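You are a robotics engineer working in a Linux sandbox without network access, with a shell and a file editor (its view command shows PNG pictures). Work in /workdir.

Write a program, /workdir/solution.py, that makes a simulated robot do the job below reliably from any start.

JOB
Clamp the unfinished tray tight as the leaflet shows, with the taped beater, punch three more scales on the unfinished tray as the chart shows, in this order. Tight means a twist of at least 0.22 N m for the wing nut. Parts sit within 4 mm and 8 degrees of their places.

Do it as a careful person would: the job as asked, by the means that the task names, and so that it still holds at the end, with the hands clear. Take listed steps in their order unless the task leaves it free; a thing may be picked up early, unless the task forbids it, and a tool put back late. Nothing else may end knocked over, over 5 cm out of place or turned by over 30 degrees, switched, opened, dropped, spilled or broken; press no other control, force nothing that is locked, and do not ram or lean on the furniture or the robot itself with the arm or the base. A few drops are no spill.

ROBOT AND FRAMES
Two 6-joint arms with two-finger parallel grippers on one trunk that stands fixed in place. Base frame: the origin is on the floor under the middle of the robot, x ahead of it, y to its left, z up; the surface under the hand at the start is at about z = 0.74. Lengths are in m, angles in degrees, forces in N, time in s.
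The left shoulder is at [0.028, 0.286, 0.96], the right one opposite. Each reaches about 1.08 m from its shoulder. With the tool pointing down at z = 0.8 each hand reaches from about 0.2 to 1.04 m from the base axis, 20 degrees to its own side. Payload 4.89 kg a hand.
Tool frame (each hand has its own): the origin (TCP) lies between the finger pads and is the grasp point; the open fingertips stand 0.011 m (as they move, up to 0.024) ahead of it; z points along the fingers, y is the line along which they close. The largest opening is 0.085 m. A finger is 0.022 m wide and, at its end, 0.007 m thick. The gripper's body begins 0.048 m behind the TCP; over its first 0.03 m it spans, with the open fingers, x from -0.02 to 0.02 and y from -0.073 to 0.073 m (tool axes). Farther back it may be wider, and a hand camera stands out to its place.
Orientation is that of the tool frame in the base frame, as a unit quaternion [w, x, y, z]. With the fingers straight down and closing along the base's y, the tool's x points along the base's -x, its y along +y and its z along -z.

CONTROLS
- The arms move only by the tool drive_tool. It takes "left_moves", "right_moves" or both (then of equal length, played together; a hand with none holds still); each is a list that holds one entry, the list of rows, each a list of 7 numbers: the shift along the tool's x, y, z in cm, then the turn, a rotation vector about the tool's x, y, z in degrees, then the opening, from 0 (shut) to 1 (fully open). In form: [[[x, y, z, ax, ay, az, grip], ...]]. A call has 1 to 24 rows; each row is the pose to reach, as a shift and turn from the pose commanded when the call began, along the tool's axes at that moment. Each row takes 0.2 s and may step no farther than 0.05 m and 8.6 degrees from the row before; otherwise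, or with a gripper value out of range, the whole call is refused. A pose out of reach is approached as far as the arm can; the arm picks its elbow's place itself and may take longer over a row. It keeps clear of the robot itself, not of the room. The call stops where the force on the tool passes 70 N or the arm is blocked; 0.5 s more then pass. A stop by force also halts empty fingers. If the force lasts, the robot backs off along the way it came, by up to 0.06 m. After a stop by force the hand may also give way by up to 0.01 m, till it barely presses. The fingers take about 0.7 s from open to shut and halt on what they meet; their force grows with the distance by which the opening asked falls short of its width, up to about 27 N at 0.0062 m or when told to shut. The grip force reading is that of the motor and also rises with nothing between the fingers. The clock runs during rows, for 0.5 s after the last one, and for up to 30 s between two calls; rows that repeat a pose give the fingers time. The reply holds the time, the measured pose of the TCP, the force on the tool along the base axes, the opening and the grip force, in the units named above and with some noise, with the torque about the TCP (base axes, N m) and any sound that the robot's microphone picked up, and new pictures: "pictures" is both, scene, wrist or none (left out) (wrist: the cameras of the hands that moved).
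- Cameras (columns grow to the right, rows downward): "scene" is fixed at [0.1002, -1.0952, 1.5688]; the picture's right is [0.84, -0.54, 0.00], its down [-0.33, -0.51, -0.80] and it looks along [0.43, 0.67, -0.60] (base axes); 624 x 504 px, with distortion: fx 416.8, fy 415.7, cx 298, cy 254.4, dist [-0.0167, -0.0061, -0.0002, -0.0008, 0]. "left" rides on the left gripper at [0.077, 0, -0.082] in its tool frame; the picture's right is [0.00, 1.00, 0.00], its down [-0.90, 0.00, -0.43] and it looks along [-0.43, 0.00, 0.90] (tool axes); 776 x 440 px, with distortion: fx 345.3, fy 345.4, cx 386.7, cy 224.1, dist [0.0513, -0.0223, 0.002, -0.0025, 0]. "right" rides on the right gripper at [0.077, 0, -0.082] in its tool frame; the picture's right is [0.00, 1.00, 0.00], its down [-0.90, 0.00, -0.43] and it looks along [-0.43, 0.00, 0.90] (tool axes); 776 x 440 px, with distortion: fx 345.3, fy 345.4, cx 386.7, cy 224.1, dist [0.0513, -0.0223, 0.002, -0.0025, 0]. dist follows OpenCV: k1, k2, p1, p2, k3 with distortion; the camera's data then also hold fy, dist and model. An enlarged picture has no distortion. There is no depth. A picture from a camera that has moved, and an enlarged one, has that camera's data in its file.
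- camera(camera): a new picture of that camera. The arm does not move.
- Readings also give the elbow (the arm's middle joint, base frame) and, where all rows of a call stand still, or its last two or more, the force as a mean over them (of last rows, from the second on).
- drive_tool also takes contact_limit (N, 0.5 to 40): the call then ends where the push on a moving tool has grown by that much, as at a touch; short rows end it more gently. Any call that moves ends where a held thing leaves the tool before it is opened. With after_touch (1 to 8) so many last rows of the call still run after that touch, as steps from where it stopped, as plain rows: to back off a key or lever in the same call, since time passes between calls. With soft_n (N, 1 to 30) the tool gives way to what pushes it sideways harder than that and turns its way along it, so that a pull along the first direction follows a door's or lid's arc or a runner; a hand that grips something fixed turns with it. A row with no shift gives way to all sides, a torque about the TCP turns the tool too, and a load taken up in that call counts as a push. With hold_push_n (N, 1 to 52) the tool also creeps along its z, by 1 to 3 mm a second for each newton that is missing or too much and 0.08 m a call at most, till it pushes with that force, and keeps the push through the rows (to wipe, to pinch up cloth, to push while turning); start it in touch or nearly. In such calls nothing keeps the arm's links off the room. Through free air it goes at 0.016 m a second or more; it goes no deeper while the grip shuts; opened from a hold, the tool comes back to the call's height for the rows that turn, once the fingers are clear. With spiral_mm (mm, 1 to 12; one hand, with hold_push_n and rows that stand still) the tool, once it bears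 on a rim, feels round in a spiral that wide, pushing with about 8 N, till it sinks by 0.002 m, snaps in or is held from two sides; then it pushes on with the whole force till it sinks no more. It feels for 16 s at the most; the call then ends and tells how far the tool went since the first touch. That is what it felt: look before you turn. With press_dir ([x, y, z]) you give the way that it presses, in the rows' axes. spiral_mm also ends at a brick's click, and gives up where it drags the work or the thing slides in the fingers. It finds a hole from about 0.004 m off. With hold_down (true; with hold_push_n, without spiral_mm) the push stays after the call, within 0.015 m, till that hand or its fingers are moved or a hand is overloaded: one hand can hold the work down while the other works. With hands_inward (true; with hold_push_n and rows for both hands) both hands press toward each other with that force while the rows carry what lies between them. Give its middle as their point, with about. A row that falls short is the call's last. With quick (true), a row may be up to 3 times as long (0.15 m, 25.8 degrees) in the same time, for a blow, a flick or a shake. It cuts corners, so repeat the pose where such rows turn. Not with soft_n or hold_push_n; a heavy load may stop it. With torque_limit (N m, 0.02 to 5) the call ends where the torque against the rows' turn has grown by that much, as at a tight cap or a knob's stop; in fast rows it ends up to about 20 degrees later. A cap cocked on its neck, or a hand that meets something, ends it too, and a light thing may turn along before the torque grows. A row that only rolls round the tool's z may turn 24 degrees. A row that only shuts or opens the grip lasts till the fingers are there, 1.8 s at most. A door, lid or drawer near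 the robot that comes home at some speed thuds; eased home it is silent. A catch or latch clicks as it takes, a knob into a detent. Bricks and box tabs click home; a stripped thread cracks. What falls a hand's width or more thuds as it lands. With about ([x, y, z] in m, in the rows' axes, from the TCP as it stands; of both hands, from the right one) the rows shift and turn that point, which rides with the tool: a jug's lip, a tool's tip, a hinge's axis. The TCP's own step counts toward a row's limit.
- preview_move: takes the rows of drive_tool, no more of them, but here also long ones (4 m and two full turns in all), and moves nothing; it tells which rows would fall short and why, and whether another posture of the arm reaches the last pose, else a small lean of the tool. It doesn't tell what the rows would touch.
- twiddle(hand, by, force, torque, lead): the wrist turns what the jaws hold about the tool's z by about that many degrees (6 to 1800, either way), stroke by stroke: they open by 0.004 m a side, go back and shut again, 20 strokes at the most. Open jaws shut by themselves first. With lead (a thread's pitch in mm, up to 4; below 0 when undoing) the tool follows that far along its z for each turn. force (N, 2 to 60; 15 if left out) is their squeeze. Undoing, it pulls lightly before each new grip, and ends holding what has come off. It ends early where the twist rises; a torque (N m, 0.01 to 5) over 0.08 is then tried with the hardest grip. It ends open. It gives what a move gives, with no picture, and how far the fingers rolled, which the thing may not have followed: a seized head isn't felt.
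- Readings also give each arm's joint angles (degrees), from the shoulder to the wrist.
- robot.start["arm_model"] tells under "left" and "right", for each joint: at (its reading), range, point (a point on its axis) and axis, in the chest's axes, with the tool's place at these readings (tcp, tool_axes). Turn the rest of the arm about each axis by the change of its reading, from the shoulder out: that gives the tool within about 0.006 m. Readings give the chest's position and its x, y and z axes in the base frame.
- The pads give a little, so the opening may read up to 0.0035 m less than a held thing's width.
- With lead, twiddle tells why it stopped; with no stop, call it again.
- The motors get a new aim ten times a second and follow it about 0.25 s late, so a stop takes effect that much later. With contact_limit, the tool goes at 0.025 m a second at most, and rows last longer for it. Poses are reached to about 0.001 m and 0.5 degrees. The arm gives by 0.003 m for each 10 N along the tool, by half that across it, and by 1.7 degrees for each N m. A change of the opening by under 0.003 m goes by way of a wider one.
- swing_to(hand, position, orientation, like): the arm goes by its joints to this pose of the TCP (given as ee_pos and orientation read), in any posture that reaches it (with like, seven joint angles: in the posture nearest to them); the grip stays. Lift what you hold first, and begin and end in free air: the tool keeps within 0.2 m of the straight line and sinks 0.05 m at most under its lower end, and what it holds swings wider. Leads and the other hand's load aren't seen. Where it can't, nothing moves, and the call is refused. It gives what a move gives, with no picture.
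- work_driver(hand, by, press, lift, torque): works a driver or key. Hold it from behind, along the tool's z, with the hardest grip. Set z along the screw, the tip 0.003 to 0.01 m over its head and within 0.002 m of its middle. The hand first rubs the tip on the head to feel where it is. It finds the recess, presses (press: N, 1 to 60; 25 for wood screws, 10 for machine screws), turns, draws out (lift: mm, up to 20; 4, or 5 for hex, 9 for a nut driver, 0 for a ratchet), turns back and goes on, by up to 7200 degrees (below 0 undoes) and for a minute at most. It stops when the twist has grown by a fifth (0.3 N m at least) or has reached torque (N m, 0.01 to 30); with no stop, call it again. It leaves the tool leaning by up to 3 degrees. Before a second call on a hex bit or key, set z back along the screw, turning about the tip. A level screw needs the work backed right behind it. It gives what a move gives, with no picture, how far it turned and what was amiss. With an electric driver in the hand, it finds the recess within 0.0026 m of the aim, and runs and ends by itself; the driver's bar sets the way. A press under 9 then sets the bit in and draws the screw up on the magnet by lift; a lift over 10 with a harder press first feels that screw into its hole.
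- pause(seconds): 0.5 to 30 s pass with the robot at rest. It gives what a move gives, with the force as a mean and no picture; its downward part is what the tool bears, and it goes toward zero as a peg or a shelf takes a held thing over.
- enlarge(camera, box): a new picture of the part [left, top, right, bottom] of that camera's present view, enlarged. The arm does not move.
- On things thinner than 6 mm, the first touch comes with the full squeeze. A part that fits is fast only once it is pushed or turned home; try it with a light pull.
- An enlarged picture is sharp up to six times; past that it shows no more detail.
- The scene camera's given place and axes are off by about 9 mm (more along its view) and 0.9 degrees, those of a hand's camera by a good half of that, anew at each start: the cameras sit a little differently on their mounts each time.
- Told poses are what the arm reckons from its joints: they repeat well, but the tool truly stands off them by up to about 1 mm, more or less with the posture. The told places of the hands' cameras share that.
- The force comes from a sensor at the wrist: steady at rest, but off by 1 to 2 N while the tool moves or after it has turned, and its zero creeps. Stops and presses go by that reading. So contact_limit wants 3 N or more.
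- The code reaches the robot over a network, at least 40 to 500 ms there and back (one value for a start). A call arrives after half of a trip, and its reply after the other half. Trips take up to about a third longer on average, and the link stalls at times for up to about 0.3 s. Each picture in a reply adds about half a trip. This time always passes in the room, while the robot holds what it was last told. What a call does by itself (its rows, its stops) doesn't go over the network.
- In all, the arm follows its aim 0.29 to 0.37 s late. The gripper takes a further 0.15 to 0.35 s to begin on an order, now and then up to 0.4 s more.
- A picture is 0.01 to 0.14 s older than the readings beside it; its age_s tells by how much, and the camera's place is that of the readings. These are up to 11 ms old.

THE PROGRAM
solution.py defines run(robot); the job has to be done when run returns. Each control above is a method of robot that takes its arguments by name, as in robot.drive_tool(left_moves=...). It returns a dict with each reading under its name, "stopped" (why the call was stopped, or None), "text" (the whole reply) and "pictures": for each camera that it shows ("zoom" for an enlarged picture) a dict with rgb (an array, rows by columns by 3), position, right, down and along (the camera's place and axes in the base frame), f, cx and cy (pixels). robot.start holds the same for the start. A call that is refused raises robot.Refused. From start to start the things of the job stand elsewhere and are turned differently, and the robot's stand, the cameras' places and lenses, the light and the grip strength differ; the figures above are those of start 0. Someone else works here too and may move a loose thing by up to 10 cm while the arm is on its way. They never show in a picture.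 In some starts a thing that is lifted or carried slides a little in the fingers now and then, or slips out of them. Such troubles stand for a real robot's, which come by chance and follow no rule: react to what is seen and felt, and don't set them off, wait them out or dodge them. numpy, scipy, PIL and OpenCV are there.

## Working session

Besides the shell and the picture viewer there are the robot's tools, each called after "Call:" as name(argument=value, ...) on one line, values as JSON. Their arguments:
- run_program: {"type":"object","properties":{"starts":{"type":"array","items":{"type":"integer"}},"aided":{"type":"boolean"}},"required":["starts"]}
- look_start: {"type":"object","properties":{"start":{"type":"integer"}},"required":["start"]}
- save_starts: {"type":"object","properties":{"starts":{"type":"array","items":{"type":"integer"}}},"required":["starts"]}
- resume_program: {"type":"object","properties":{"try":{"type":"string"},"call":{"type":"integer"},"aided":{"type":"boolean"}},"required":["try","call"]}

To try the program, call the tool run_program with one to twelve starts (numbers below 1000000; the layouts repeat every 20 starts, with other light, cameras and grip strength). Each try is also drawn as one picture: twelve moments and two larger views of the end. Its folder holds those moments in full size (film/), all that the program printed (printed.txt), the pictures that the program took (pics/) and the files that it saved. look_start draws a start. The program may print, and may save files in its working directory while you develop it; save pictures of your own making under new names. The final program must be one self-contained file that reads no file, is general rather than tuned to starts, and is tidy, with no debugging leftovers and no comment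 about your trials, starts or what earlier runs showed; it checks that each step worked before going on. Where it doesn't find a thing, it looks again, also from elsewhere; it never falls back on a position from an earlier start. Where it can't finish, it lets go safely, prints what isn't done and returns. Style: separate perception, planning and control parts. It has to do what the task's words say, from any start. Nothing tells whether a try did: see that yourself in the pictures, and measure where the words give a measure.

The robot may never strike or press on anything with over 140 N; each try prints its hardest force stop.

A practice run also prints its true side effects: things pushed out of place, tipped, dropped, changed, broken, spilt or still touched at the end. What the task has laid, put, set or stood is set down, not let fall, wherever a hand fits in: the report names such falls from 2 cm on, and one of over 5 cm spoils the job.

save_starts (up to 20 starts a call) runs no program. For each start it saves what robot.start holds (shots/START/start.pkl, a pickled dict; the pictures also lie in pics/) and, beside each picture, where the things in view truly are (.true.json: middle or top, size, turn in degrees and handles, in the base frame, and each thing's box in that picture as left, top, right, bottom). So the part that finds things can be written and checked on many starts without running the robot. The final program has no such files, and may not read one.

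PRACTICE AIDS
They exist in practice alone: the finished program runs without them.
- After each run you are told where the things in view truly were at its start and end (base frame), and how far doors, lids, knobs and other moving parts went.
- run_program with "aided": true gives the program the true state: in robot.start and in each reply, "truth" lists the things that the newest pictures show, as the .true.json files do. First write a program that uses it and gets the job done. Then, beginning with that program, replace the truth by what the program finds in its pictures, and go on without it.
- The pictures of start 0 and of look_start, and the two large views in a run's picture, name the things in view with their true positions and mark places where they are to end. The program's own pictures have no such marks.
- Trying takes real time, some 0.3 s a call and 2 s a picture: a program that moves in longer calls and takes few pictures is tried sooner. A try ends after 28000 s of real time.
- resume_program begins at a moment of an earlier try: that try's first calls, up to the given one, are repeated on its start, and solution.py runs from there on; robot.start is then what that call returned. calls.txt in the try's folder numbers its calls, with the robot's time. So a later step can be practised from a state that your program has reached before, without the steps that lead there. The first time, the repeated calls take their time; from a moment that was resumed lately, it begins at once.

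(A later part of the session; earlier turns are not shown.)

```bash
cd /workdir; cat src/d1_skills.py
```

```text
# ---- Looking and carrying --------------------------------------------------------------

SURVEY = {"left": [((0.50, 0.10, 1.13), 0, -15), ((0.55, 0.12, 1.13), -85, -15)],
          "right": [((0.42, -0.66, 1.13), 0, -20), ((0.62, -0.68, 1.14), 0, -12), ((0.58, -0.62, 1.14), -90, -8),
                    ((0.58, -0.52, 1.14), 90, -15), ((0.56, -0.20, 1.14), 90, 0), ((0.42, -0.12, 1.14), 0, -25),
                    ((0.56, -0.10, 1.14), -80, -8), ((0.56, -0.10, 1.14), 0, -5)]}
REST = {"left": hand_pose((0.36, 0.56, 1.12)), "right": hand_pose((0.45, -0.66, 1.10))}
FEELS = {"strap": 1, "nut": 1, "punch": 3}


class Worker:
    """Both hands at the bench, with the skills to find, take and set down loose things."""

    def __init__(self, robot):
        readings = dict(robot.start)
        self.left, self.right = Hand(robot, "left", readings), Hand(robot, "right", readings)
        self.bench = None

    def survey(self):
        """Look over the whole table, calibrate both cameras on its grain, and find all the things."""
        views = {}
        self.right.move(hand_pose(*SURVEY["right"][0]))
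        for hand in (self.left, self.right):
            views[hand.side] = []
            for viewpoint in SURVEY[hand.side]:
                hand.move(hand_pose(*viewpoint))
                views[hand.side].append(hand.view())
            if hand is self.left:
                hand.move(REST["left"])
        mounts, agreeing = calibrate(views)
        if agreeing < 200:
            raise Trouble("the views of the table do not agree")
        for hand in (self.left, self.right):
            hand.mount, hand.wood = mounts[hand.side], wood_tint(views[hand.side])
            for view in views[hand.side]:
                view.wood = hand.wood
        self.bench = read_bench(views["left"] + views["right"])
        if self.bench is None:
            raise Trouble("the clamping board is not in view")

    def measure_studs(self):
        """See each stud from two sides: that gives its place, and the camera's error close to the hand."""
        hand, sightings = self.right, []
        for stud in self.bench.studs:
            outward, present = bearing(place_of(stud) - hand.arm.base), hand.arm.attitude(hand.pose)[2]
            sightings.append([])
            for yaw in sorted((outward - 100, outward + 70), key=lambda side: abs(side - present)):
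                self.travel(hand, hand_pose(place_of(stud) + 0.06 * Z, yaw, -8))
                sightings[-1].append(hand.view(place_of(stud) - 0.015 * Z, 0.035))
        self.bench.studs, hand.mount = locate_studs(self.bench.studs, sightings, hand.mount)
        first, second = map(place_of, self.bench.studs)
        self.bench.board = shift((first + second) / 2 - STUD_TOP * Z) @ turn(Z, bearing(first - second) - 90)

    def other(self, hand):
        return self.left if hand is self.right else self.right

    def scene(self, hand, parking=False):
        """The bench with the other arm, which is out of the way unless it is loaded or this one parks."""
        other = self.other(hand)
        pose = other.pose if other.load or parking else REST[other.side]
        return self.bench.with_arm(arm_bulk(other.arm, pose, other.load))

    def route(self, hand, goal, room=TRAVEL_ROOM, start=None):
        if hand.load:
            balls, centre = loaded_balls(hand.load, hand.hold, hand.width), place_of(hand.hold)
        else:
            balls, centre = hand_balls(max(hand.opening, hand.width)), 0 * Z
        scene = self.scene(hand, goal is REST[hand.side])
        return plan_route(scene, hand.arm, hand.pose if start is None else start, goal, balls, centre, room)

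    def roundabout_route(self, hand, goal):
        """A route on which the hand does all its turning high over the board."""
        hubs = [shift(place_of(self.bench.board) + 0.33 * Z - place_of(end)) @ end for end in (hand.pose, goal)]
        legs = [self.route(hand, end, LEAST_ROOM, start) for start, end in zip([hand.pose, *hubs], [*hubs, goal])]
        return sum(legs, []) if all(legs) else None

    def travel(self, hand, goal):
        """Go to the goal by a clear route. The other hand gets out of the way first, if it is empty."""
        if not self.other(hand).load and goal is not REST[hand.side]:
            self.park(self.other(hand))
        way = self.route(hand, goal) or self.route(hand, goal, LEAST_ROOM) or self.roundabout_route(hand, goal)
        if way is None:
            raise Trouble(f"there is no clear way for the {hand.side} hand")
        hand.move(*way[:-1])
        if not is_near(way[-2], goal, 0.001, 1):
            hand.move(goal, step=0.025)

    def park(self, hand):
        if not is_near(hand.pose, REST[hand.side], 0.02, 5):
            self.travel(hand, REST[hand.side])

    def look_round(self, hand, point, distance, radius, count):
        """Views of a place from so many sides, as far as the hand gets there and nothing is in the way."""
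        if hand.load:
            raise Trouble(f"the {hand.side} hand is not empty")
        views, balls = [], hand_balls(FULL_OPENING)
        hand.opening = FULL_OPENING
        for yaw in (-70, 10, 90, 160, -140):
            for pose in viewpoints(point, distance, yaw) if len(views) < count else ():
                if (self.bench.sees(place_of(pose @ CAMERA), point)
                        and room_at(self.bench, hand.arm, pose, balls, sink=0.015) > TRAVEL_ROOM
                        and self.route(hand, pose)):
                    self.travel(hand, pose)
                    views.append(hand.view(point, radius))
                    break
        return views

    def inspect(self, hand, thing, guess):
        """Look closely whether a thing lies about here, and take in its exact pose if so."""
        size, count = max(BULKS[thing.kind]), 2 if thing.kind in ROUND or is_standing(thing.kind, guess) else 3
        point = landmark(thing.kind, guess)
        radius = size + 0.025 + level_gap(point, middle_of(thing.kind, guess))
        views = self.look_round(hand, point, 0.24 + size, radius, count)
        score, pose = examine(self.bench, thing, guess, views)
        thing.lost = score < SURE[thing.kind]
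        if not thing.lost:
            thing.pose = pose

    def search(self, hand, thing):
        """Find a thing that is not where it was: near that place first, then all over the table."""
        tried = []
        for place, reach in search_places(self.bench, thing):
            views = self.look_round(hand, place, 0.2 + reach, 1.2 * reach, 3)
            found = candidates(self.bench, thing, views, (place - reach, place + reach)) if views else []
            for _, pose in found[:3]:
                if not any(is_near(pose, other, 0.015, 180) for other in tried):
                    tried.append(pose)
                    self.inspect(hand, thing, pose)
                if not thing.lost:
                    return
        raise DeadEnd(f"the {thing.kind} is nowhere to be seen")

    def confirm(self, hand, thing):
        """Look from where the hand is that a thing lies as believed, and take in its exact pose."""
        view = hand.view(thing.middle(), max(BULKS[thing.kind]) + 0.025)
        score, pose = recheck(self.bench, thing, view)
        if score < LIKELY:
            thing.lost = True
            raise Trouble(f"the {thing.kind} is no longer where it was")
        thing.pose = pose

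    def seize(self, hand, thing, grasp):
        """Go to a thing, see that it is still there, and shut the fingers on it."""
        if hand.load:
            raise Trouble(f"the {hand.side} hand is not empty")
        planned, straight = thing.pose @ grasp.pose, lies_loose(thing.kind, thing.pose)
        thing.failed_grasps.append(planned)
        hand.opening = max(grasp.opening, 0.05) if thing.kind == "strap" and not grasp.cost else grasp.opening
        self.travel(hand, backed(planned, hover(thing), straight))
        if not straight or (hand.looks_down and grasp.cost < LOOSE):
            self.confirm(hand, thing)
        goal = thing.pose @ grasp.pose
        if not is_near(planned, goal, 0.014 if thing.kind == "beater" else 0.006, 10):
            thing.failed_grasps.clear()
            raise Trouble(f"the {thing.kind} lies otherwise than planned for")
        hand.opening = grasp.opening
        hand.move(backed(goal, 0.025, straight), step=0.02)
        if hand.touch(goal, 8.0, 0.004) and not is_near(hand.pose, goal, 0.003, 5):
            thing.lost = True
            raise Trouble(f"the fingers met something on their way to the {thing.kind}")
        hand.grip(0)
        if not self.has_hold(hand, thing, grasp):
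            thing.lost = True
            hand.grip(grasp.opening)
            raise Trouble(f"the fingers did not close on the {thing.kind} as they should")
        thing.failed_grasps.clear()
        hand.take_load(thing, inverse(hand.pose) @ thing.pose)

    def has_hold(self, hand, thing, grasp):
        """Whether the shut fingers are as far apart as they should be and, on the beater, at the right place."""
        if thing.kind == "beater" and grasp.cost < MAKESHIFT:
            seen = locate_beater(thing.pose, hand.view())
            if seen is None or not is_near(seen, thing.pose, 0.01, 8):
                return False
        return max(0.0012, grasp.width - grasp.give) < hand.width < grasp.width + 0.005

    def take(self, hand, thing, grasp):
        self.seize(hand, thing, grasp)
        if lies_loose(thing.kind, thing.pose) and tilt_of(hand.pose) < 175:
            hand.move(backed(hand.pose, HOVER, straight=True), step=0.02)

    def look_at_load(self, hand):
        """See how the held thing sits in the fingers. Gives the view."""
        thing = hand.load
        if thing.kind == "punch":
            view = hand.view(moved(thing.pose, 0.018 * Z), 0.032)
        else:
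            view = hand.view(thing.middle(), max(BULKS[thing.kind]) + 0.02)
        pose = refit_held(thing.kind, thing.pose, view)
        if pose is None:
            raise Trouble(f"the {thing.kind} is not held as it should be")
        thing.pose, hand.hold = pose, inverse(hand.pose) @ pose
        return view

    def lower(self, hand, goal):
        """Lower the held thing till it is borne. A small one that stops early feels for its way."""
        thing = hand.load
        for feel in range(FEELS.get(thing.kind, 0) + 1):
            if feel:
                hand.drive([np.eye(4)] * 2, hold_push_n=5, spiral_mm=5, press_dir=list(-hand.pose[2, :3]))
            hand.touch(raised(hand.pose, goal[2, 3] - thing.pose[2, 3] - 0.008))
            if thing.pose[2, 3] < goal[2, 3] + (0.005 if thing.kind in ("strap", "nut") else 0.009):
                return
        raise Trouble(f"the {thing.kind} does not go down into its place")

    def put(self, hand, goal, opening):
        """Carry the held thing over the goal, set it down, let go, and look at it."""
        thing = hand.load
        above = raised(goal, entry_height(self.bench, thing, goal))
        self.travel(hand, raised(above, 0.012) @ inverse(hand.hold))
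        if thing.kind != "tray":
            with contextlib.suppress(Trouble):
                self.look_at_load(hand)
        hand.move(above @ inverse(hand.hold), step=0.01)
        self.lower(hand, goal)
        self.release(hand, opening)
        thing.pose = goal
        if thing.kind == "tray" or (lies_loose(thing.kind, goal) and not hand.looks_down):
            self.inspect(hand, thing, goal)
        else:
            self.confirm(hand, thing)

    def release(self, hand, opening):
        height = hover(hand.load)
        hand.forget_load()
        hand.grip(opening)
        hand.move(backed(hand.pose, height), step=0.02)

    def transfer(self, hands, thing, goals, makeshift=False):
        """Set a thing at one of the goals with the first of these hands that can. Tells whether one could."""
        for hand in hands:
            plan = plan_transfer(self.scene(hand), hand.arm, thing, goals, makeshift)
            if plan:
                grasp, goal = plan
                self.take(hand, thing, grasp)
                if grasp.cost < LOOSE and not is_on_edge(thing.kind, goal):
                    self.put(hand, goal, grasp.opening)
                else:
                    self.let_go(hand)
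                return True
        return False

    def slide_free(self, beater):
        """Draw the beater away from what is beside it. Tells whether a hand could."""
        for hand in (self.right, self.left):
            plan = plan_slide(self.scene(hand), hand.arm, beater)
            if plan:
                grasp, goal = plan
                self.seize(hand, beater, grasp)
                hand.touch(goal @ inverse(hand.hold), 15.0, 0.005)
                self.release(hand, grasp.opening)
                self.inspect(hand, beater, beater.pose)
                return True
        return False

    def push_free(self, thing):
        """Push a small part out of a place in which it cannot be pinched. Tells whether a hand could."""
        for hand in (self.right, self.left):
            plan = not hand.load and plan_push(self.scene(hand), hand.arm, thing)
            if plan:
                first, last = plan
                hand.opening = 0.001
                self.travel(hand, backed(first, HOVER, straight=True))
                thing.lost = True
                if not hand.touch(first, 6.0, 0.004):
                    hand.touch(last, 8.0, 0.004)
                hand.move(backed(hand.pose, HOVER, straight=True), step=0.02)
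                return True
        return False

    def lay_aside(self, thing, benches):
        """Move a thing to a free spot: set right if it can be, else left as it lies."""
        right_way, slides = RESTS.get(thing.kind, [UPRIGHT])[0], thing.kind == "beater"
        lies_level = slides and is_near(thing.pose, at_rest(self.bench, thing, thing.pose), 0.003, 2)
        if lies_level and self.slide_free(thing):
            return
        for lying in (right_way, thing.pose)[is_on_edge(thing.kind, thing.pose):]:
            if self.transfer((self.right, self.left), thing, aside_goals(benches, thing, lying), makeshift=True):
                return
        if not (self.slide_free(thing) if slides else thing.kind in SMALL and self.push_free(thing)):
            thing.lost = True
            raise DeadEnd(f"there is no way to take the {thing.kind}")

    def bring(self, thing, goals, distance, angle, hands=None):
        """One try at setting a thing down at one of its goals; it is laid aside first if it lies badly."""
        def is_there():
            known = not thing.lost and not thing.fallen
            return known and any(is_near(thing.pose, goal, distance, angle) for goal in goals)

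        if thing.lost:
            self.search(self.right, thing)
        if not is_there() and not self.transfer(hands or (self.right,), thing, goals):
            self.lay_aside(thing, [self.bench])
        return is_there()

    def lay_down(self, hand):
        """Set the held thing down on a free part of the table, or where it is if it does not come away."""
        thing, hand.held_width = hand.load, 0
        with contextlib.suppress(Trouble):
            if not hand.touch(raised(hand.pose, 0.02), 20.0):
                height = 0.6 * max(BULKS[thing.kind]) + 0.05
                goals = (raised(goal, height) for goal in dumping_poses(self.bench, thing, hand.pose))
                self.travel(hand, next((goal for goal in goals if self.route(hand, goal)), hand.pose))
        if hand.load:
            hand.touch(raised(hand.pose, TABLE - hand.pose[2, 3]), 8.0)
            hand.forget_load(lost=True)

    def let_go(self, hand):
        """Leave the hand empty and in free air."""
        if hand.load:
            with contextlib.suppress(Trouble):
                self.lay_down(hand)
        if hand.opening == 0:
            hand.grip(min(hand.width + 0.014, FULL_OPENING))
        away = backed(hand.pose, HOVER, straight=True)
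        here, there = (room_at(self.bench, hand.arm, pose, hand_balls(hand.width)) for pose in (hand.pose, away))
        if hand.pose[2, 3] < TABLE + 0.2 and there > min(here, LEAST_ROOM):
            hand.move(away, step=0.02)

    def free_hands(self, hands=None):
        for hand in hands or (self.right, self.left):
            with contextlib.suppress(Trouble):
                self.let_go(hand)

    def stand_back(self):
        """End with both hands empty and clear of the work."""
        if self.bench:
            self.free_hands()
            for hand in (self.right, self.left):
                with contextlib.suppress(Trouble):
                    self.park(hand)

    def persist(self, step, *arguments, tries=14, recover=None):
        """Try a step till it tells that it is done; after trouble, free the hands first."""
        dead_ends = 0
        for _ in range(tries):
            try:
                if step(*arguments):
                    return
            except Trouble as trouble:
                dead_ends += isinstance(trouble, DeadEnd)
                if dead_ends > 1:
                    raise
                print(f"Trying again: {trouble}.")
                (recover or self.free_hands)()
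        raise Trouble("it did not work in several tries")
```

```bash
cd /workdir; cat src/c2_plan.py
```

```text
# ---- Routes ---------------------------------------------------------------------------

TRAVEL_ROOM, LEAST_ROOM, HOVER = 0.02, 0.006, 0.055


def hand_balls(opening):
    """Fingers, camera, plug and wrist as points and balls (x, y, z, radius) in the tool's frame."""
    half, tip = opening / 2, tip_reach(opening)
    stations = (-0.07, tip - 0.047, tip - 0.006, tip)
    points = [lattice(((0.03, 0.093), (-0.013, 0.013), (-0.108, -0.082)), (6, 3, 3)),
              lattice(((-0.055, -0.03), (-0.02, 0.02), (-0.11, -0.07)), (3, 4, 4)), ring(0.0375, -0.085)]
    for z in tip - np.array([0, 6, 11, 17, 23, 29, 38, 47, 57, 68, 80, 92, 110]) / 1000:
        wide = np.interp(z, stations, (0.02, 0.0145, 0.011, 0.011))
        outer = np.interp(z, stations, (0.063 + 0.22 * half, half + 0.0315, half + 0.0135, half + 0.008))
        finger = lattice(((-wide, wide), (half if z > -0.046 else 0.007, outer), (z, z)), (4, 5, 1))
        points += [finger, finger * [1, -1, 1]]
    return np.vstack([as_balls(np.vstack(points)), (0, 0, -0.12, 0.0375)])


def arm_bulk(arm, pose, load):
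    """An arm with its hand and load as a few balls, for the other arm to keep clear of."""
    hand = np.array([(0, 0, 0, 0.035), (0, 0, -0.035, 0.045), (0, 0, -0.08, 0.06), (0.077, 0, -0.09, 0.025)])
    held = [as_balls(moved(load.pose, load.skin[::7]))] if load else []
    return np.vstack([arm.balls(pose) + [0, 0, 0, 0.03], (*arm.base, 0.11), moved_balls(pose, hand), *held])


def room_at(bench, arm, pose, balls, without=(), sink=0.0):
    """The least room round the arm and these balls of the tool; below zero if the pose is out of reach."""
    if arm.slack(pose) < 0:
        return -1.0
    placed = moved_balls(pose, balls)
    whole = np.vstack([placed, arm.balls(pose)]) - [0, 0, sink, 0]
    return min(bench.room(whole, without), arm.own_room(pose, placed[::4]))


def plan_route(bench, arm, start, goal, balls, centre, room=TRAVEL_ROOM):
    """Way points to the goal: up, across at the lowest height that is clear, and down. None if none."""
    def clear(poses):
        return all(room_at(bench, arm, pose, balls, sink=0.015) > room for pose in poses)

    def detour(ends, outward, straighten):
        poses = arm.glide(*ends, centre=centre)
        middle = poses[(len(poses) - 1) // 2]
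        if straighten:
            middle = hand_pose(place_of(middle), arm.attitude(middle)[2])
        return [ends[0], shift(outward * heading(bearing(place_of(middle) - arm.base))) @ middle, ends[1]]

    lowest = min(start[2, 3], goal[2, 3])
    for straighten, outward in itertools.product((False,) if centre.any() else (False, True), (0, 0.1, 0.2, -0.1)):
        for level in np.arange(lowest, max(lowest + 0.1, TABLE + 0.42), 0.025):
            way = [raised(end, max(0.0, level - end[2, 3])) for end in (start, goal)]
            if not clear(way):
                continue
            way = detour(way, outward, straighten) if outward or straighten else way
            poses = [pose for a, b in zip(way, way[1:]) for pose in arm.glide(a, b, 0.025, centre)]
            if min(map(arm.slack, poses)) >= 0 and clear(poses[::4]) and clear(poses):
                return way + [goal]
    return None


# ---- Grasps ---------------------------------------------------------------------------

Grasp = namedtuple("Grasp", "pose width opening cost give", defaults=(0, 0.006))
MAKESHIFT, LOOSE = 5, 15

# Pinches as (point, closing axis, width): those to work with, and makeshift ones to lay a thing aside.
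PINCHES = {
    "pad": [(0.066 * way + PAD_TOP / 2 * Z, way, 0.051) for way in heading(np.arange(0.0, 360, 45))],
    "strap": [(STRAP_TOP / 2 * Z, Y, 0.024)],
    "nut": [(0.021 * Z, X, 0.0455)],
    "beater": [(BEATER_TOP / 2 * Z - 0.02 * X, Y, 0.047)],
    "punch": [(0.058 * Z, Y, 0.0122)],
}
MAKESHIFTS = {
    "strap": [(STRAP_TOP / 2 * Z, X, 0.066)] + [(STRAP_TOP / 2 * Z + x * X, Y, 0.024) for x in (-0.024, 0.024)],
    "nut": [(0.027 * Z + x * X, Y, 0.0056) for x in (-0.021, 0.021)] + [(0.008 * Z, Y, 0.019)],
    "punch": [(z * Z, Y, 0.0122) for z in (0.032, 0.045, 0.072, 0.085)],
    "beater": [(BEATER_BALANCE + x * X, *side) for x in (0, -0.025, 0.025) for side in ((Y, 0.047), (Z, 0.030))]
              + [(BEATER_BALANCE, unit(Y + slope * Z), 0.052) for slope in (-0.25, 0.25)],
}
HANDY_YAWS = {"beater": (-45, 0, 45), "tray": (-135, -90), "punch": (90, -90)}


def pinch_pose(point, closing, lean, width, floor):
    """The tool pose that pinches this point with the fingers over the floor: a low one with the pads' corners."""
    along = moved(turn(closing, lean), unit(closing * closing[2] - Z))
    across = np.cross(closing, along)
    spare = point[2] - floor - width / 2 * abs(closing[2])
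    inset = min(0.011, spare / max(2 * abs(across[2]), 1e-6))
    depth = min(0.015, (spare - inset * abs(across[2])) / -along[2])
    aside = min(0.011 - inset, 0.011) * np.sign(across[2])
    pose = shift(point + (depth - tip_reach(width)) * along + aside * across)
    pose[:3, :3] = np.c_[across, closing, along]
    return pose


def lowest(thing, pose):
    corners = np.vstack([corners for corners, _ in SHAPES["nut"].solids]) if thing.kind == "nut" else thing.skin
    return moved(pose, corners)[:, 2].min()


def grasps(thing, makeshift=False):
    """The ways to take hold of a thing as it lies, each with the tool's pose in the thing's frame."""
    if thing.kind == "tray":
        for angle, roll in itertools.product(np.arange(0.0, 360, 10), (90, -90)):
            rim = hand_pose(0.150 * heading(angle) + 0.036 * Z, angle + 180, 58) @ turn(Z, roll)
            yield Grasp(rim @ shift(0, 0, 0.0125), 0.006, 0.017)
        return
    floor = lowest(thing, thing.pose) + (0.0025 if tilt_of(thing.pose) < 20 else 0.001)
    most = 30 if makeshift else 10 if thing.kind == "beater" else 20
    leans = range(-most, most + 1, 10) if tilt_of(thing.pose) < 20 else range(-60, 61, 5)
    pinches = [(*pinch, 0) for pinch in PINCHES[thing.kind]]
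    pinches += [(*pinch, MAKESHIFT) for pinch in MAKESHIFTS.get(thing.kind, ()) if makeshift]
    for (point, axis, width, cost), flip in itertools.product(pinches, (1, -1)):
        closing = flip * thing.pose[:3, :3] @ axis
        if abs(closing[2]) > 0.7 or (thing.kind == "beater" and flip < 0 and not makeshift):
            continue
        for lean in leans:
            pose = inverse(thing.pose) @ pinch_pose(moved(thing.pose, point), closing, lean, width, floor)
            yield Grasp(pose, width, min(width + 0.018, FULL_OPENING), cost)
            yield Grasp(pose, width, width + 0.008, cost + 2)
    if makeshift and thing.kind in SMALL:
        yield from loose_grasps(thing, floor)


def loose_grasps(thing, floor):
    """Grasps from any side, for a small part in a tight place. It turns as the fingers shut on it."""
    skin = moved(thing.pose, thing.skin) - thing.middle()
    for closing, lean in itertools.product(heading(np.arange(0.0, 360, 15)), (0, 20, 35, 50, 62)):
        span = np.ptp(skin[abs(skin @ np.cross(closing, Z)) < 0.014 + lean / 1500] @ closing)
        if span + 0.008 <= FULL_OPENING:
            pose = pinch_pose(thing.middle(), closing, lean, max(span - 0.02, 0.012), floor)
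            yield Grasp(inverse(thing.pose) @ pose, span, span + 0.008, LOOSE, span - 0.003)


def backed(pose, distance, straight=False):
    """A grasp drawn back out of its grip: along the fingers, or as nearly upward as they allow."""
    closing = pose[:3, 1]
    return shift(distance * (-pose[:3, 2] if straight else unit(Z - closing * closing[2]))) @ pose


def hover(thing):
    """How far over its grasp a hand stops to look at a thing. The beater's tape has to be in view."""
    return HOVER + 0.05 * (thing.kind == "beater")


def strain(arm, pose):
    """How awkward a pose is for the arm: much lean, a wound wrist, joints near their limits."""
    slack = min(arm.slack(pose), arm.slack(raised(backed(pose, 0.05), 0.05)))
    if slack < 1:
        return np.inf
    return (180 - tilt_of(pose)) / 10 + max(0.0, 20 - slack) / 6 + abs(arm.posture(pose)[0][5]) / 120


def lane(pose, straight):
    """The way from a grasp to free air."""
    poses = [backed(pose, distance, straight) for distance in (0, 0.015, 0.03, HOVER)]
    return poses + [raised(poses[-1], 0.025), raised(poses[-1], 0.05)]


def lane_room(bench, arm, grasp, place, thing):
    """The least room round the open hand on its lane, with the thing where it lies or at a goal."""
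    least, balls = np.inf, hand_balls(grasp.opening)
    for pose in lane(place @ grasp.pose, place is thing.pose and lies_loose(thing.kind, place)):
        least = min(least, room_at(bench, arm, pose, balls, (thing,)))
        if least < 0:
            break
    return least


def comes_free(bench, thing, grasp):
    """Whether a small part that is drawn out along the lane gets past all that is beside and over it."""
    skin = moved_balls(inverse(grasp.pose), as_balls(thing.skin))
    rooms = [bench.room(moved_balls(pose, skin), (thing,)) for pose in lane(thing.pose @ grasp.pose, True)]
    return min(rooms[1:3]) > min(rooms[0], -0.003) and min(rooms[3:]) > 0.001


def plan_transfer(bench, arm, thing, goals, makeshift=False):
    """The easiest grasp that serves to take a thing and to set it at one of the goals: (grasp, goal)."""
    options, rooms, barred = [], {}, set()

    def room(grasp, place):
        if (id(grasp), id(place)) not in rooms:
            rooms[id(grasp), id(place)] = lane_room(bench, arm, grasp, place, thing)
        return rooms[id(grasp), id(place)]

    for grasp in list(grasps(thing, makeshift)):
        failures = sum(is_near(thing.pose @ grasp.pose, failed, 0.03, 25) for failed in thing.failed_grasps)
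        cost = grasp.cost + strain(arm, thing.pose @ grasp.pose) + (4 * failures if failures < 2 else np.inf)
        if cost < np.inf and room(grasp, thing.pose) > 0:
            if thing.kind not in SMALL or comes_free(bench, thing, grasp):
                options += [(cost + strain(arm, goal @ grasp.pose) + apart(thing.pose, goal)[1] / 180, grasp, goal)
                            for goal in goals]
    options = sorted((option for option in options if option[0] < np.inf), key=lambda option: option[0])
    for wanted, extra_cost in ((0.008, 4), (0.004, np.inf), (0.0015, np.inf if makeshift else 0)):
        for cost, grasp, goal in options:
            if cost - options[0][0] < extra_cost and room(grasp, thing.pose) > wanted < room(grasp, goal):
                if plan_carry(bench, arm, thing, grasp, goal):
                    return grasp, goal
                rooms[id(grasp), id(thing.pose if id(grasp) in barred else goal)] = -1.0
                barred.add(id(grasp))
    return None


def loaded_balls(thing, hold, width):
    return np.vstack([hand_balls(width), as_balls(moved(hold, thing.skin))])


def plan_carry(bench, arm, thing, grasp, goal):
    hold = inverse(grasp.pose)
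    return plan_route(bench.after({thing: None}), arm, thing.pose @ grasp.pose, goal @ grasp.pose,
                      loaded_balls(thing, hold, grasp.width), place_of(hold), 2 * LEAST_ROOM)


def crosswise_pinch(beater, x, flip=1):
    """The upright pinch across the beater at this place along it, however it lies."""
    closing = flip * unit(np.cross(Z, beater.pose[:3, 0]))
    width = np.ptp(moved(beater.pose, SHAFT) @ closing)
    pose = pinch_pose(moved(beater.pose, x * X + BEATER_TOP / 2 * Z), closing, 0, width, TABLE + 0.003)
    return Grasp(inverse(beater.pose) @ pose, width, width + 0.014, MAKESHIFT, width - 0.024)


def plan_slide(bench, arm, beater):
    """The shortest way to draw the beater, unlifted, to where its middle can be taken: (grasp, goal) or None."""
    def room(pose):
        return bench.room(as_balls(moved(raised(pose, 0.002), beater.skin)), (beater,))

    def fits(grasp, poses, least):
        return all(lane_room(bench, arm, grasp, pose, beater) > least for pose in poses)

    middle, tightest = crosswise_pinch(beater, -0.02), min(room(beater.pose) - 0.002, 0.003)
    pinches = [crosswise_pinch(beater, x, flip) for x in (-0.085, 0.07, -0.13, 0.12) for flip in (1, -1)]
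    pinches = [pinch for pinch in pinches if fits(pinch, [beater.pose], 0.002)]
    ways = lattice(((-0.15, 0.15), (-0.05, 0.05), (0, 0)), (21, 11, 1))
    ways = sorted(ways, key=lambda way: abs(way) @ (1, 3, 0))
    for way in () if fits(middle, [beater.pose], 0.008) else moved(turn(Z, yaw_of(beater.pose)), ways):
        path = [shift(share * way) @ beater.pose for share in np.linspace(0.2, 1, 5)]
        if (bench.from_edge(moved(path[-1], BEATER_BALANCE))[0] > 0.045 and fits(middle, path[-1:], 0.009)
                and min(map(room, path)) > tightest):
            for least, pinch in itertools.product((0.006, 0.002), pinches):
                if fits(pinch, [beater.pose, *path], least):
                    return pinch, path[-1]
    return None


def ways_out(bench, thing):
    """Level shifts that bring a small part to where there is more room over it, the best first."""
    def headroom(way):
        return bench.gaps(thing.middle() + way + np.outer((0.015, 0.04, 0.07), Z), (thing,)).min()

    def is_free(way):
        swept = np.vstack([moved(thing.pose, thing.skin) + share * way for share in np.linspace(0.2, 1, 5)])
        return bench.from_edge(swept).min() > 0.04 and bench.room(as_balls(swept + 0.006 * Z), (thing,)) > -0.004

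    ways = [length * way for way in heading(np.arange(0.0, 360, 15)) for length in (0.02, 0.045, 0.08)]
    ways = [way for way in ways if headroom(way) > headroom(0) + 0.005 and is_free(way)]
    return sorted(ways, key=lambda way: np.linalg.norm(way) / 10 - min(headroom(way), 0.04))


def plan_push(bench, arm, thing):
    """How the shut fingertips can push a small part out of a tight place: (first pose, last pose) or None."""
    balls, skin = hand_balls(0), moved(thing.pose, thing.skin) - thing.middle()
    tools = []
    for lean, yaw, roll in itertools.product((0, 20, 35, 50, 62), range(0, 360, 30), (0, 90)):
        tool = hand_pose(thing.middle(), yaw, lean) @ turn(Z, roll) @ shift(-tip_reach(0) * Z)
        tools.append(raised(tool, lowest(thing, thing.pose) + 0.002 - moved_balls(tool, balls)[:, 2].min()))
    tools = [tool for tool in tools if strain(arm, tool) < np.inf]
    for way, aside in itertools.product(ways_out(bench, thing), (0, 0.009, -0.009)):
        ahead, left = unit(way), np.cross(Z, unit(way))
        rear = (skin[abs(skin @ left - aside) < 0.014] @ ahead).min() * ahead + aside * left
        for tool in tools:
            first, last = (shift(rear + part) @ tool for part in (-0.017 * ahead, way - 0.01 * ahead))
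            stations = [(pose, ()) for pose in lane(first, True)]
            stations += [(pose, (thing,)) for pose in lane(last, True) + arm.glide(first, last, 0.01)]
            if all(room_at(bench, arm, pose, balls, without) > 0.0015 for pose, without in stations):
                return first, last
    return None


def any_yaw(pose, step=30):
    return [pose @ turn(Z, yaw) for yaw in range(0, 360, step)]


def free_spots(benches, thing, size):
    """Places on the table with room for this size on each of these benches, the near and wide ones first."""
    spots = Grid(*BENCH, 0.03).points(TABLE).reshape(-1, 3)
    rooms = [benches[0].from_edge(spots), benches[0].fronts.min() - 0.015 - spots[:, 0]]
    rooms += [bench.gaps(spots + height * Z, (thing,)) for bench in benches for height in (0.005, 0.07)]
    room = np.min(rooms, 0) - size
    costs = np.linalg.norm(spots - thing.middle(), axis=1) - 4 * np.minimum(room, 0.09)
    return [shift(spots[k]) for k in np.argsort(costs) if room[k] > 0.04]


def aside_goals(benches, thing, lying=UPRIGHT):
    """Poses on free spots of the table for a thing that is to lie in this way."""
    handy = lying is RESTS.get(thing.kind, [UPRIGHT])[0] and thing.kind in HANDY_YAWS
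    lying = shift(-moved(lying, thing.skin).mean(0)) @ lying
    lying = raised(lying, -lowest(thing, lying))
    spots = free_spots(benches, thing, np.ptp(thing.skin, axis=0).max() / 2)[:40:13]
    return [spot @ turn(Z, yaw) @ lying
            for spot in spots for yaw in (HANDY_YAWS[thing.kind] if handy else range(0, 360, 45))]


def dumping_poses(bench, thing, tool):
    """Tool poses that bring a held thing's middle onto free spots of the table.

    The punch is laid flat, and what stood on edge is tipped so that it rolls onto its side.
    """
    angle = 90 * is_standing(thing.kind, thing.pose) + 40 * is_on_edge(thing.kind, thing.pose)
    axis = tool[:3, 1] if thing.kind == "punch" else thing.pose[:3, int(abs(thing.pose[2, 0]) > 0.7)]
    tool = max((turn(axis, way * angle) @ shift(-thing.middle()) @ tool for way in (1, -1)), key=tilt_of)
    spots = free_spots([bench], thing, np.ptp(thing.skin, axis=0).max() / 2)[::5]
    return [spot @ turn(Z, yaw) @ tool for spot in spots for yaw in (0, -50, 50, -100, 100, -150, 150)]


def spots_near(bench, thing, pose):
    """This place on the table and places up to 3.6 cm from it, as far as they are free. The nearest come first."""
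    offsets = sorted(lattice(((-0.03, 0.03), (-0.03, 0.03), (0, 0)), (5, 7, 1)), key=np.linalg.norm)
    spots = [pose @ shift(offset) for offset in offsets if np.linalg.norm(offset) < 0.0365]
    inland = min(bench.from_edge(place_of(pose))[0], 0.035)
    return [spot for spot in spots if bench.from_edge(place_of(spot))[0] >= inland
            and bench.gaps(moved(spot, thing.skin), (thing,)).min() > 0.003]


def entry_height(bench, thing, goal):
    """How far over its goal a thing is still well clear of all that it has to pass on its way down."""
    skin = moved_balls(goal, as_balls(thing.skin))
    heights = np.arange(0.008, 0.2, 0.003)
    return next((height for height in heights if bench.room(skin + [0, 0, height, 0], (thing,)) > 0.02), 0.2)


def viewpoints(target, distance, yaw):
    """Tool poses from which the hand's camera looks at the target from about this side."""
    for extra, pitch in itertools.product((0, 25, -25), (25, 10, 40, -10, 52)):
        yield hand_pose(target, yaw + extra, pitch - 25.5) @ shift(-moved(CAMERA, distance * Z))


def search_places(bench, thing):
    """Where to look for a lost thing, and how far round: its last place, under the tray's rim, the whole table."""
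    last, tray = thing.middle(), bench.one("tray")
    spots = Grid(bench.board[:2, 3] - (0.08, 0.9), bench.board[:2, 3] + (0.3, 0.3), 0.28).xy.reshape(-1, 2)
    spots = last[:2], *spots[bench.from_edge(spots) > 0.05]
    places = [(np.r_[spot, bench.ground(spot) + 0.03], 0.21) for spot in spots]
    if thing.kind in SMALL:
        places += [(np.r_[spot, bench.ground(spot, (tray,)) + 0.01], 0.11)
                   for spot in (place_of(tray.pose) + ring(0.14, 0, 6))[:, :2]]
    return sorted(places, key=lambda place: level_gap(place[0], last))
```

View /workdir/runs/055_start304/film.png

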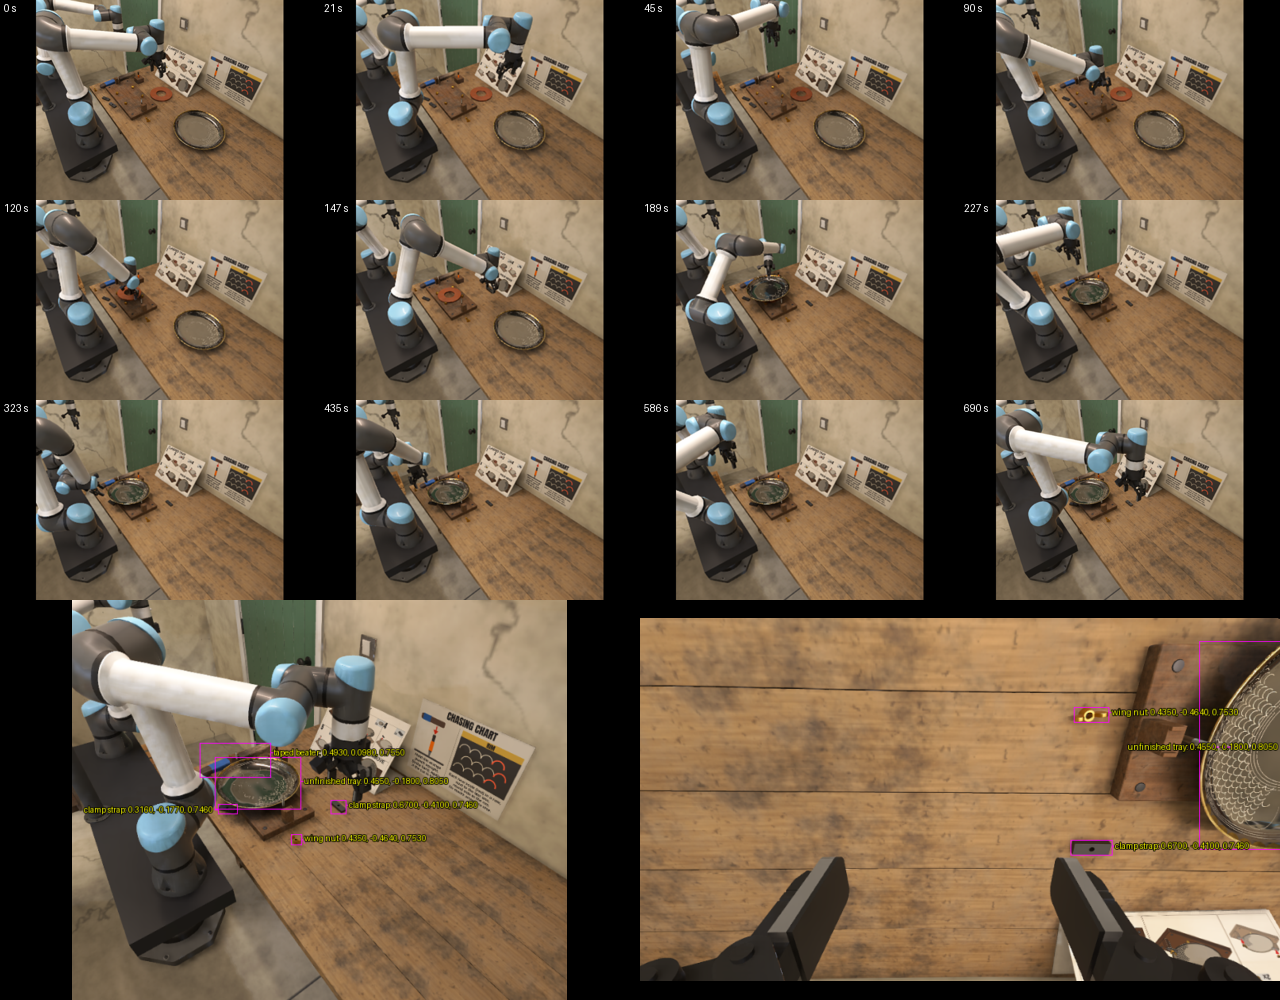

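View /workdir/runs/055_start305/film.png

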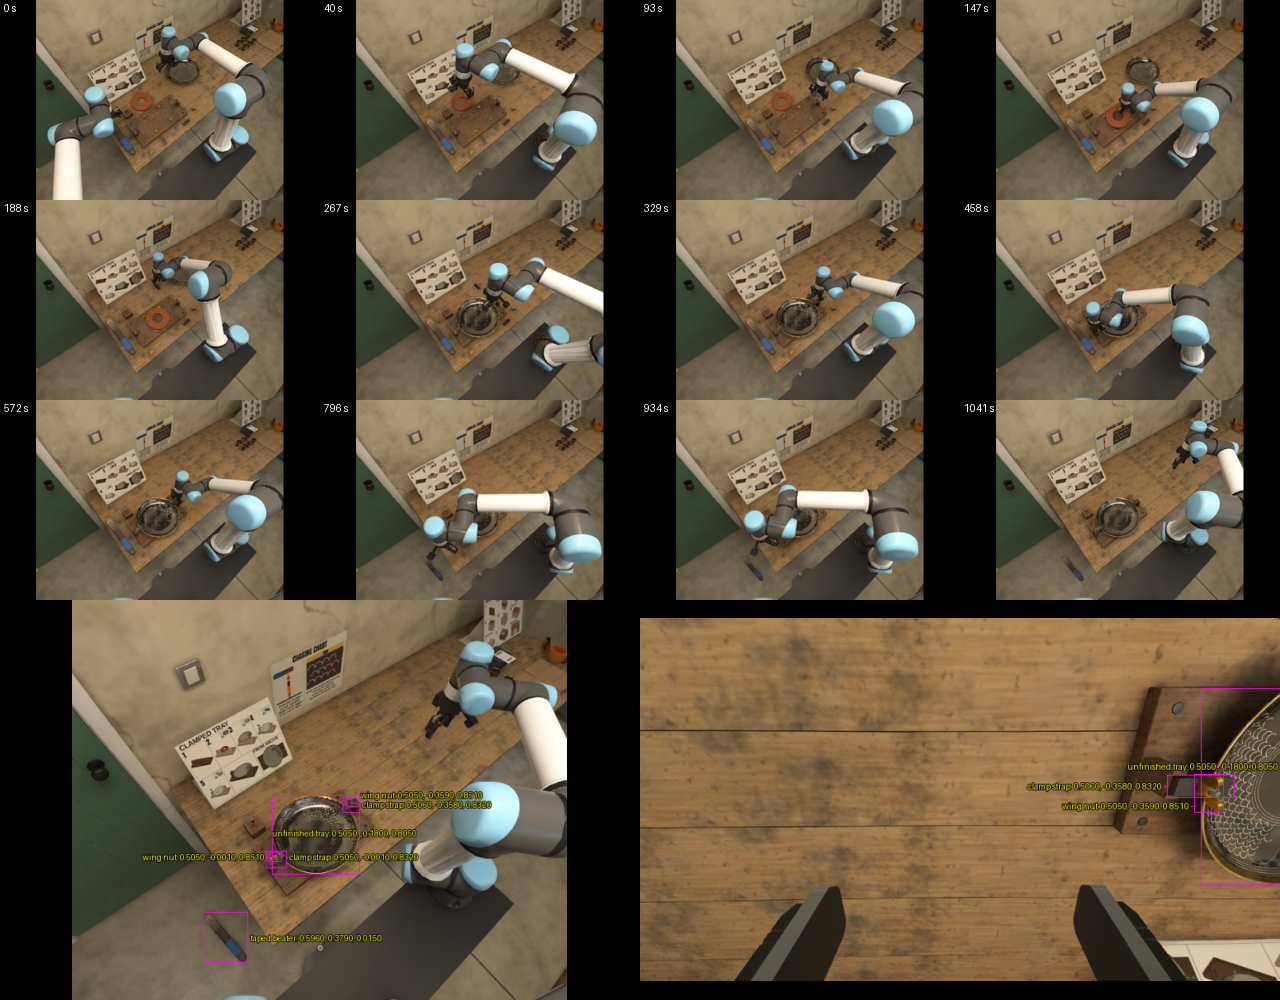

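```bash
cd /workdir; cat src/d3_punch.py
```

```text
# ---- Punching the scales ---------------------------------------------------------------

ROWS = (1, 2, 3)
PUNCH_GRASP = Grasp(hand_pose(0.060 * Z, 0, 55) @ shift(0, 0, -0.012), 0.0122, 0.034)
FREE_SIDE = -45
STRIKING_SPOT, BUTT_SPOT = 0.08, -0.12
SWING = np.array([0.294, 0.147, 0, 0.147]) - 0.082
FIRST_BLOWS, MOST_BLOWS = 3, 15


def stance(slot):
    """The punch's pose on a slot. Its cutting edge keeps off the crease where the tray's wall begins."""
    at_crease = level_gap(place_of(slot), 0 * Z) + SCALE_RADIUS > TRAY_FLAT - 0.001
    return slot @ shift(-0.0012 * X) @ turn(Y, -2.5) if at_crease else slot


def beater_over(slot, spot):
    """The level beater, across the left hand and a little away from it, with this spot on the punch."""
    return slot @ turn(Z, 90) @ shift(-spot, -0.006, PUNCH_LENGTH)


def lookout(slot):
    """Where the right hand's camera sees the punch past the beater, between the left hand's fingers."""
    return slot @ hand_pose((0.115, 0.06, 0.153), 90)


class Punching:
    """The chart's steps. The left hand stands the punch on the tray, the right one swings the beater."""

    def __init__(self, worker):
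        self.worker, self.bench, self.left, self.right = worker, worker.bench, worker.left, worker.right
        self.tray, self.punch, self.beater = map(self.bench.one, ("tray", "punch", "beater"))
        self.waiting = self.bench.board @ hand_pose((0.03, -0.45, 0.10), -20)
        self.level_hold, self.blows = None, 0

    def take_beater(self):
        hand, beater = self.right, self.beater
        for _ in range(5):
            if beater.lost:
                self.worker.search(hand, beater)
            if not beater.handled:
                beater.home = beater.pose
            plan = plan_transfer(self.worker.scene(hand), hand.arm, beater, [self.waiting @ DOWN])
            if plan:
                self.worker.take(hand, beater, plan[0])
                self.level_hold = hand.hold
                return self.worker.travel(hand, self.waiting)
            self.worker.lay_aside(beater, [self.bench])
        raise Trouble("the beater cannot be taken by its middle")

    def lay_beater(self, spots):
        hand = self.right
        grasp = Grasp(inverse(hand.hold), hand.width, hand.width + 0.010)
        for spot in spots + aside_goals([self.bench], self.beater):
            if lane_room(self.worker.scene(hand), hand.arm, grasp, spot, self.beater) > 0.004:
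                return self.worker.put(hand, spot, grasp.opening)
        raise Trouble("there is no room to lay the beater down")

    def lay_beater_back(self):
        self.lay_beater(spots_near(self.bench, self.beater, self.beater.home))

    def twist_punch(self, yaw):
        """Turn the punch in its block, pinched at its head, till its round side faces this way."""
        hand, change = self.left, wrap(yaw - yaw_of(self.punch.pose))
        if abs(change) > 8:
            flat = 45 * round((-30 - change / 2 - yaw_of(self.punch.pose)) / 45)
            self.worker.seize(hand, self.punch, Grasp(hand_pose(0.098 * Z, flat), 0.011, 0.03))
            hand.move(hand.pose @ turn(Z, -change))
            self.worker.release(hand, 0.03)

    def take_punch(self):
        """Take the punch with its round side away from the hand; if it faces another way, turn it again."""
        hand = self.left
        for _ in range(4):
            self.twist_punch(FREE_SIDE)
            self.worker.take(hand, self.punch, PUNCH_GRASP)
            views = []
            for lift in (0.055, 0.045):
                hand.move(raised(hand.pose, lift), step=0.012)
                views.insert(0, self.worker.look_at_load(hand))
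            if self.holds_punch_well():
                hand.hold = hand.hold @ turn(Z, read_spin(self.punch.pose, views))
            if self.holds_punch_well():
                return
            self.stand_punch_back()
        raise Trouble("the punch does not come to face the right way")

    def holds_punch_well(self):
        return is_near(inverse(self.left.hold), PUNCH_GRASP.pose, 0.010, 12)

    def check_punch_grip(self):
        if not self.holds_punch_well():
            raise Trouble("the punch has slid in the fingers")

    def stand_punch_back(self):
        yaw = FREE_SIDE + yaw_of(PUNCH_GRASP.pose @ self.left.hold)
        self.worker.put(self.left, self.punch.home @ turn(Z, yaw), PUNCH_GRASP.opening)

    def house_punch(self):
        """One try at having the punch stand in its block, wherever it has got to."""
        home = self.punch.home
        if self.punch.lost:
            self.worker.inspect(self.right, self.punch, home @ turn(Z, FREE_SIDE))
            self.punch.fallen = False
        return self.worker.bring(self.punch, any_yaw(home, 45), 0.005, 30, (self.left, self.right))

    def take_tools(self):
        if not self.left.load:
            self.worker.persist(self.house_punch)
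        if not self.right.load:
            self.take_beater()
        if not self.left.load:
            self.take_punch()

    def put_tools_down(self):
        """Put both tools back; failing that, set them down where there is room."""
        if self.left.load and self.right.load:
            with contextlib.suppress(Trouble):
                self.worker.travel(self.right, self.waiting)
        for hand, put_back in ((self.left, self.stand_punch_back), (self.right, self.lay_beater_back)):
            with contextlib.suppress(Trouble):
                if hand.load:
                    put_back()
            self.worker.free_hands((hand,))

    def punch_stands(self, slot, distance):
        """Look past the beater whether the punch stands upright and this near to a slot."""
        hand = self.right
        if not is_near(hand.pose, lookout(slot), 0.005, 2):
            hand.move(lookout(slot))
        view = hand.view(place_of(slot) + 0.045 * Z, 0.05)
        view.hide(self.beater.pose, [self.beater.skin], 0.002)
        tie_to_tray(view, self.tray.pose)
        score, pose = locate_punch(self.punch.pose, view, slot)
        if score < 0.28:
            raise Trouble("the punch is not where the fingers should hold it")
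        self.punch.pose, self.left.hold = pose, inverse(self.left.pose) @ pose
        self.check_punch_grip()
        return is_near(pose, slot, distance, 3)

    def stand_punch(self, slot):
        """Stand the punch upright on a slot, lightly pressed on, and see that it is truly there."""
        hand = self.left
        for attempt, leeway in enumerate((0.0007, 0.0007, 0.001, 0.0013, 0.0016)):
            standing, height = slot @ inverse(hand.hold), 0.004 if attempt else 0.014
            hand.move(raised(hand.pose, 0.004), raised(standing, height), step=0.012)
            hand.settle()
            descent = [raised(standing, z) for z in np.arange(height, -0.008, -0.0011)]
            if not hand.follow(descent, contact_limit=3.0):
                raise Trouble("the punch does not meet the tray")
            hand.follow([raised(hand.pose, -0.001)])
            if self.punch_stands(slot, leeway):
                return
        raise Trouble("the punch does not come to stand on its place")

    def press_beater(self, slot, spot):
        """Level the beater between the fingers by easing this spot of it onto the punch."""
        hand = self.right
        press = beater_over(slot, spot) @ inverse(self.level_hold)
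        above = raised(press, 0.12)
        hand.move(raised(hand.pose, above[2, 3] - hand.pose[2, 3]), above, press, press, raised(press, 0.04))

    def grip_is_good(self):
        """Whether the beater still lies level, and deep enough between the fingers, to take a blow."""
        hand = self.right
        self.worker.look_at_load(hand)
        first, now = inverse(self.level_hold), inverse(hand.hold)
        return is_near(first, now, 0.02, 14) and now[2, 3] - first[2, 3] < 0.008

    def renew_grip(self, slot):
        """Lay the beater down and take it anew, if it has slid."""
        if not self.grip_is_good():
            self.lay_beater([])
            self.take_beater()
            self.worker.travel(self.right, lookout(slot))
            if not self.grip_is_good():
                raise Trouble("the beater slides in the fingers")

    def strike(self, slot):
        """One blow. It knocks the beater's head up between the fingers, so its butt is pressed back after."""
        hand = self.right
        contact = beater_over(slot, STRIKING_SPOT) @ inverse(hand.hold)
        swing = [raised(contact, height) @ turn(Y, -150 * height) for height in SWING]
        hand.move(raised(hand.pose, 0.03), swing[0])
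        hand.settle()
        self.left.check_load()
        if hand.follow(swing[1:], quick=True):
            raise Trouble("the blow was stopped")
        self.blows += 1
        self.left.check_load()
        self.press_beater(slot, BUTT_SPOT)
        hand.move(lookout(slot))

    def is_cut(self, slot, neighbour):
        """Lift the punch and look whether the cut is as wide as that of the finished scale beside it.

        A reflection in the tray can hide the cuts, so it may take a look from another side.
        """
        hand = self.left
        for aside in (0, 0.035, -0.035):
            hand.move(slot @ shift(0, aside, 0.03) @ inverse(hand.hold), step=0.015)
            view = hand.view((place_of(slot) + place_of(neighbour)) / 2, 0.014)
            tie_to_tray(view, self.tray.pose)
            if cut_width(view, slot) > 0.72 * max(cut_width(view, neighbour), 0.00075):
                return True
        return False

    def cut_scale(self, slot, neighbour):
        """Strike a few blows and look; again if the cut is faint."""
        self.take_tools()
        self.worker.travel(self.left, raised(slot, 0.04) @ inverse(self.left.hold))
        self.worker.look_at_load(self.left)
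        self.check_punch_grip()
        self.worker.travel(self.right, lookout(slot))
        while self.blows < FIRST_BLOWS or not self.is_cut(slot, neighbour):
            if self.blows >= MOST_BLOWS:
                raise Flaw("a cut still looks faint after many blows")
            for blow in range(max(FIRST_BLOWS - self.blows, 2)):
                self.renew_grip(slot)
                if blow == 0 or not self.punch_stands(slot, 0.0012):
                    self.stand_punch(slot)
                self.strike(slot)
        return True

    def punch_scale(self, row):
        """Add a scale at the clockwise end of a row."""
        last, self.blows = FIELD_SPANS[row][0], 0
        slots = [self.tray.pose @ slot for slot in (stance(slot_pose(row, last - 1)), slot_pose(row, last))]
        self.worker.persist(self.cut_scale, *slots, recover=self.put_tools_down)

    def tools_are_home(self):
        if not self.house_punch():
            return False
        self.twist_punch(yaw_of(self.punch.home))
        return self.worker.bring(self.beater, spots_near(self.bench, self.beater, self.beater.home), 0.008, 10)

    def put_tools_back(self):
        self.put_tools_down()
        self.worker.persist(self.tools_are_home)
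```

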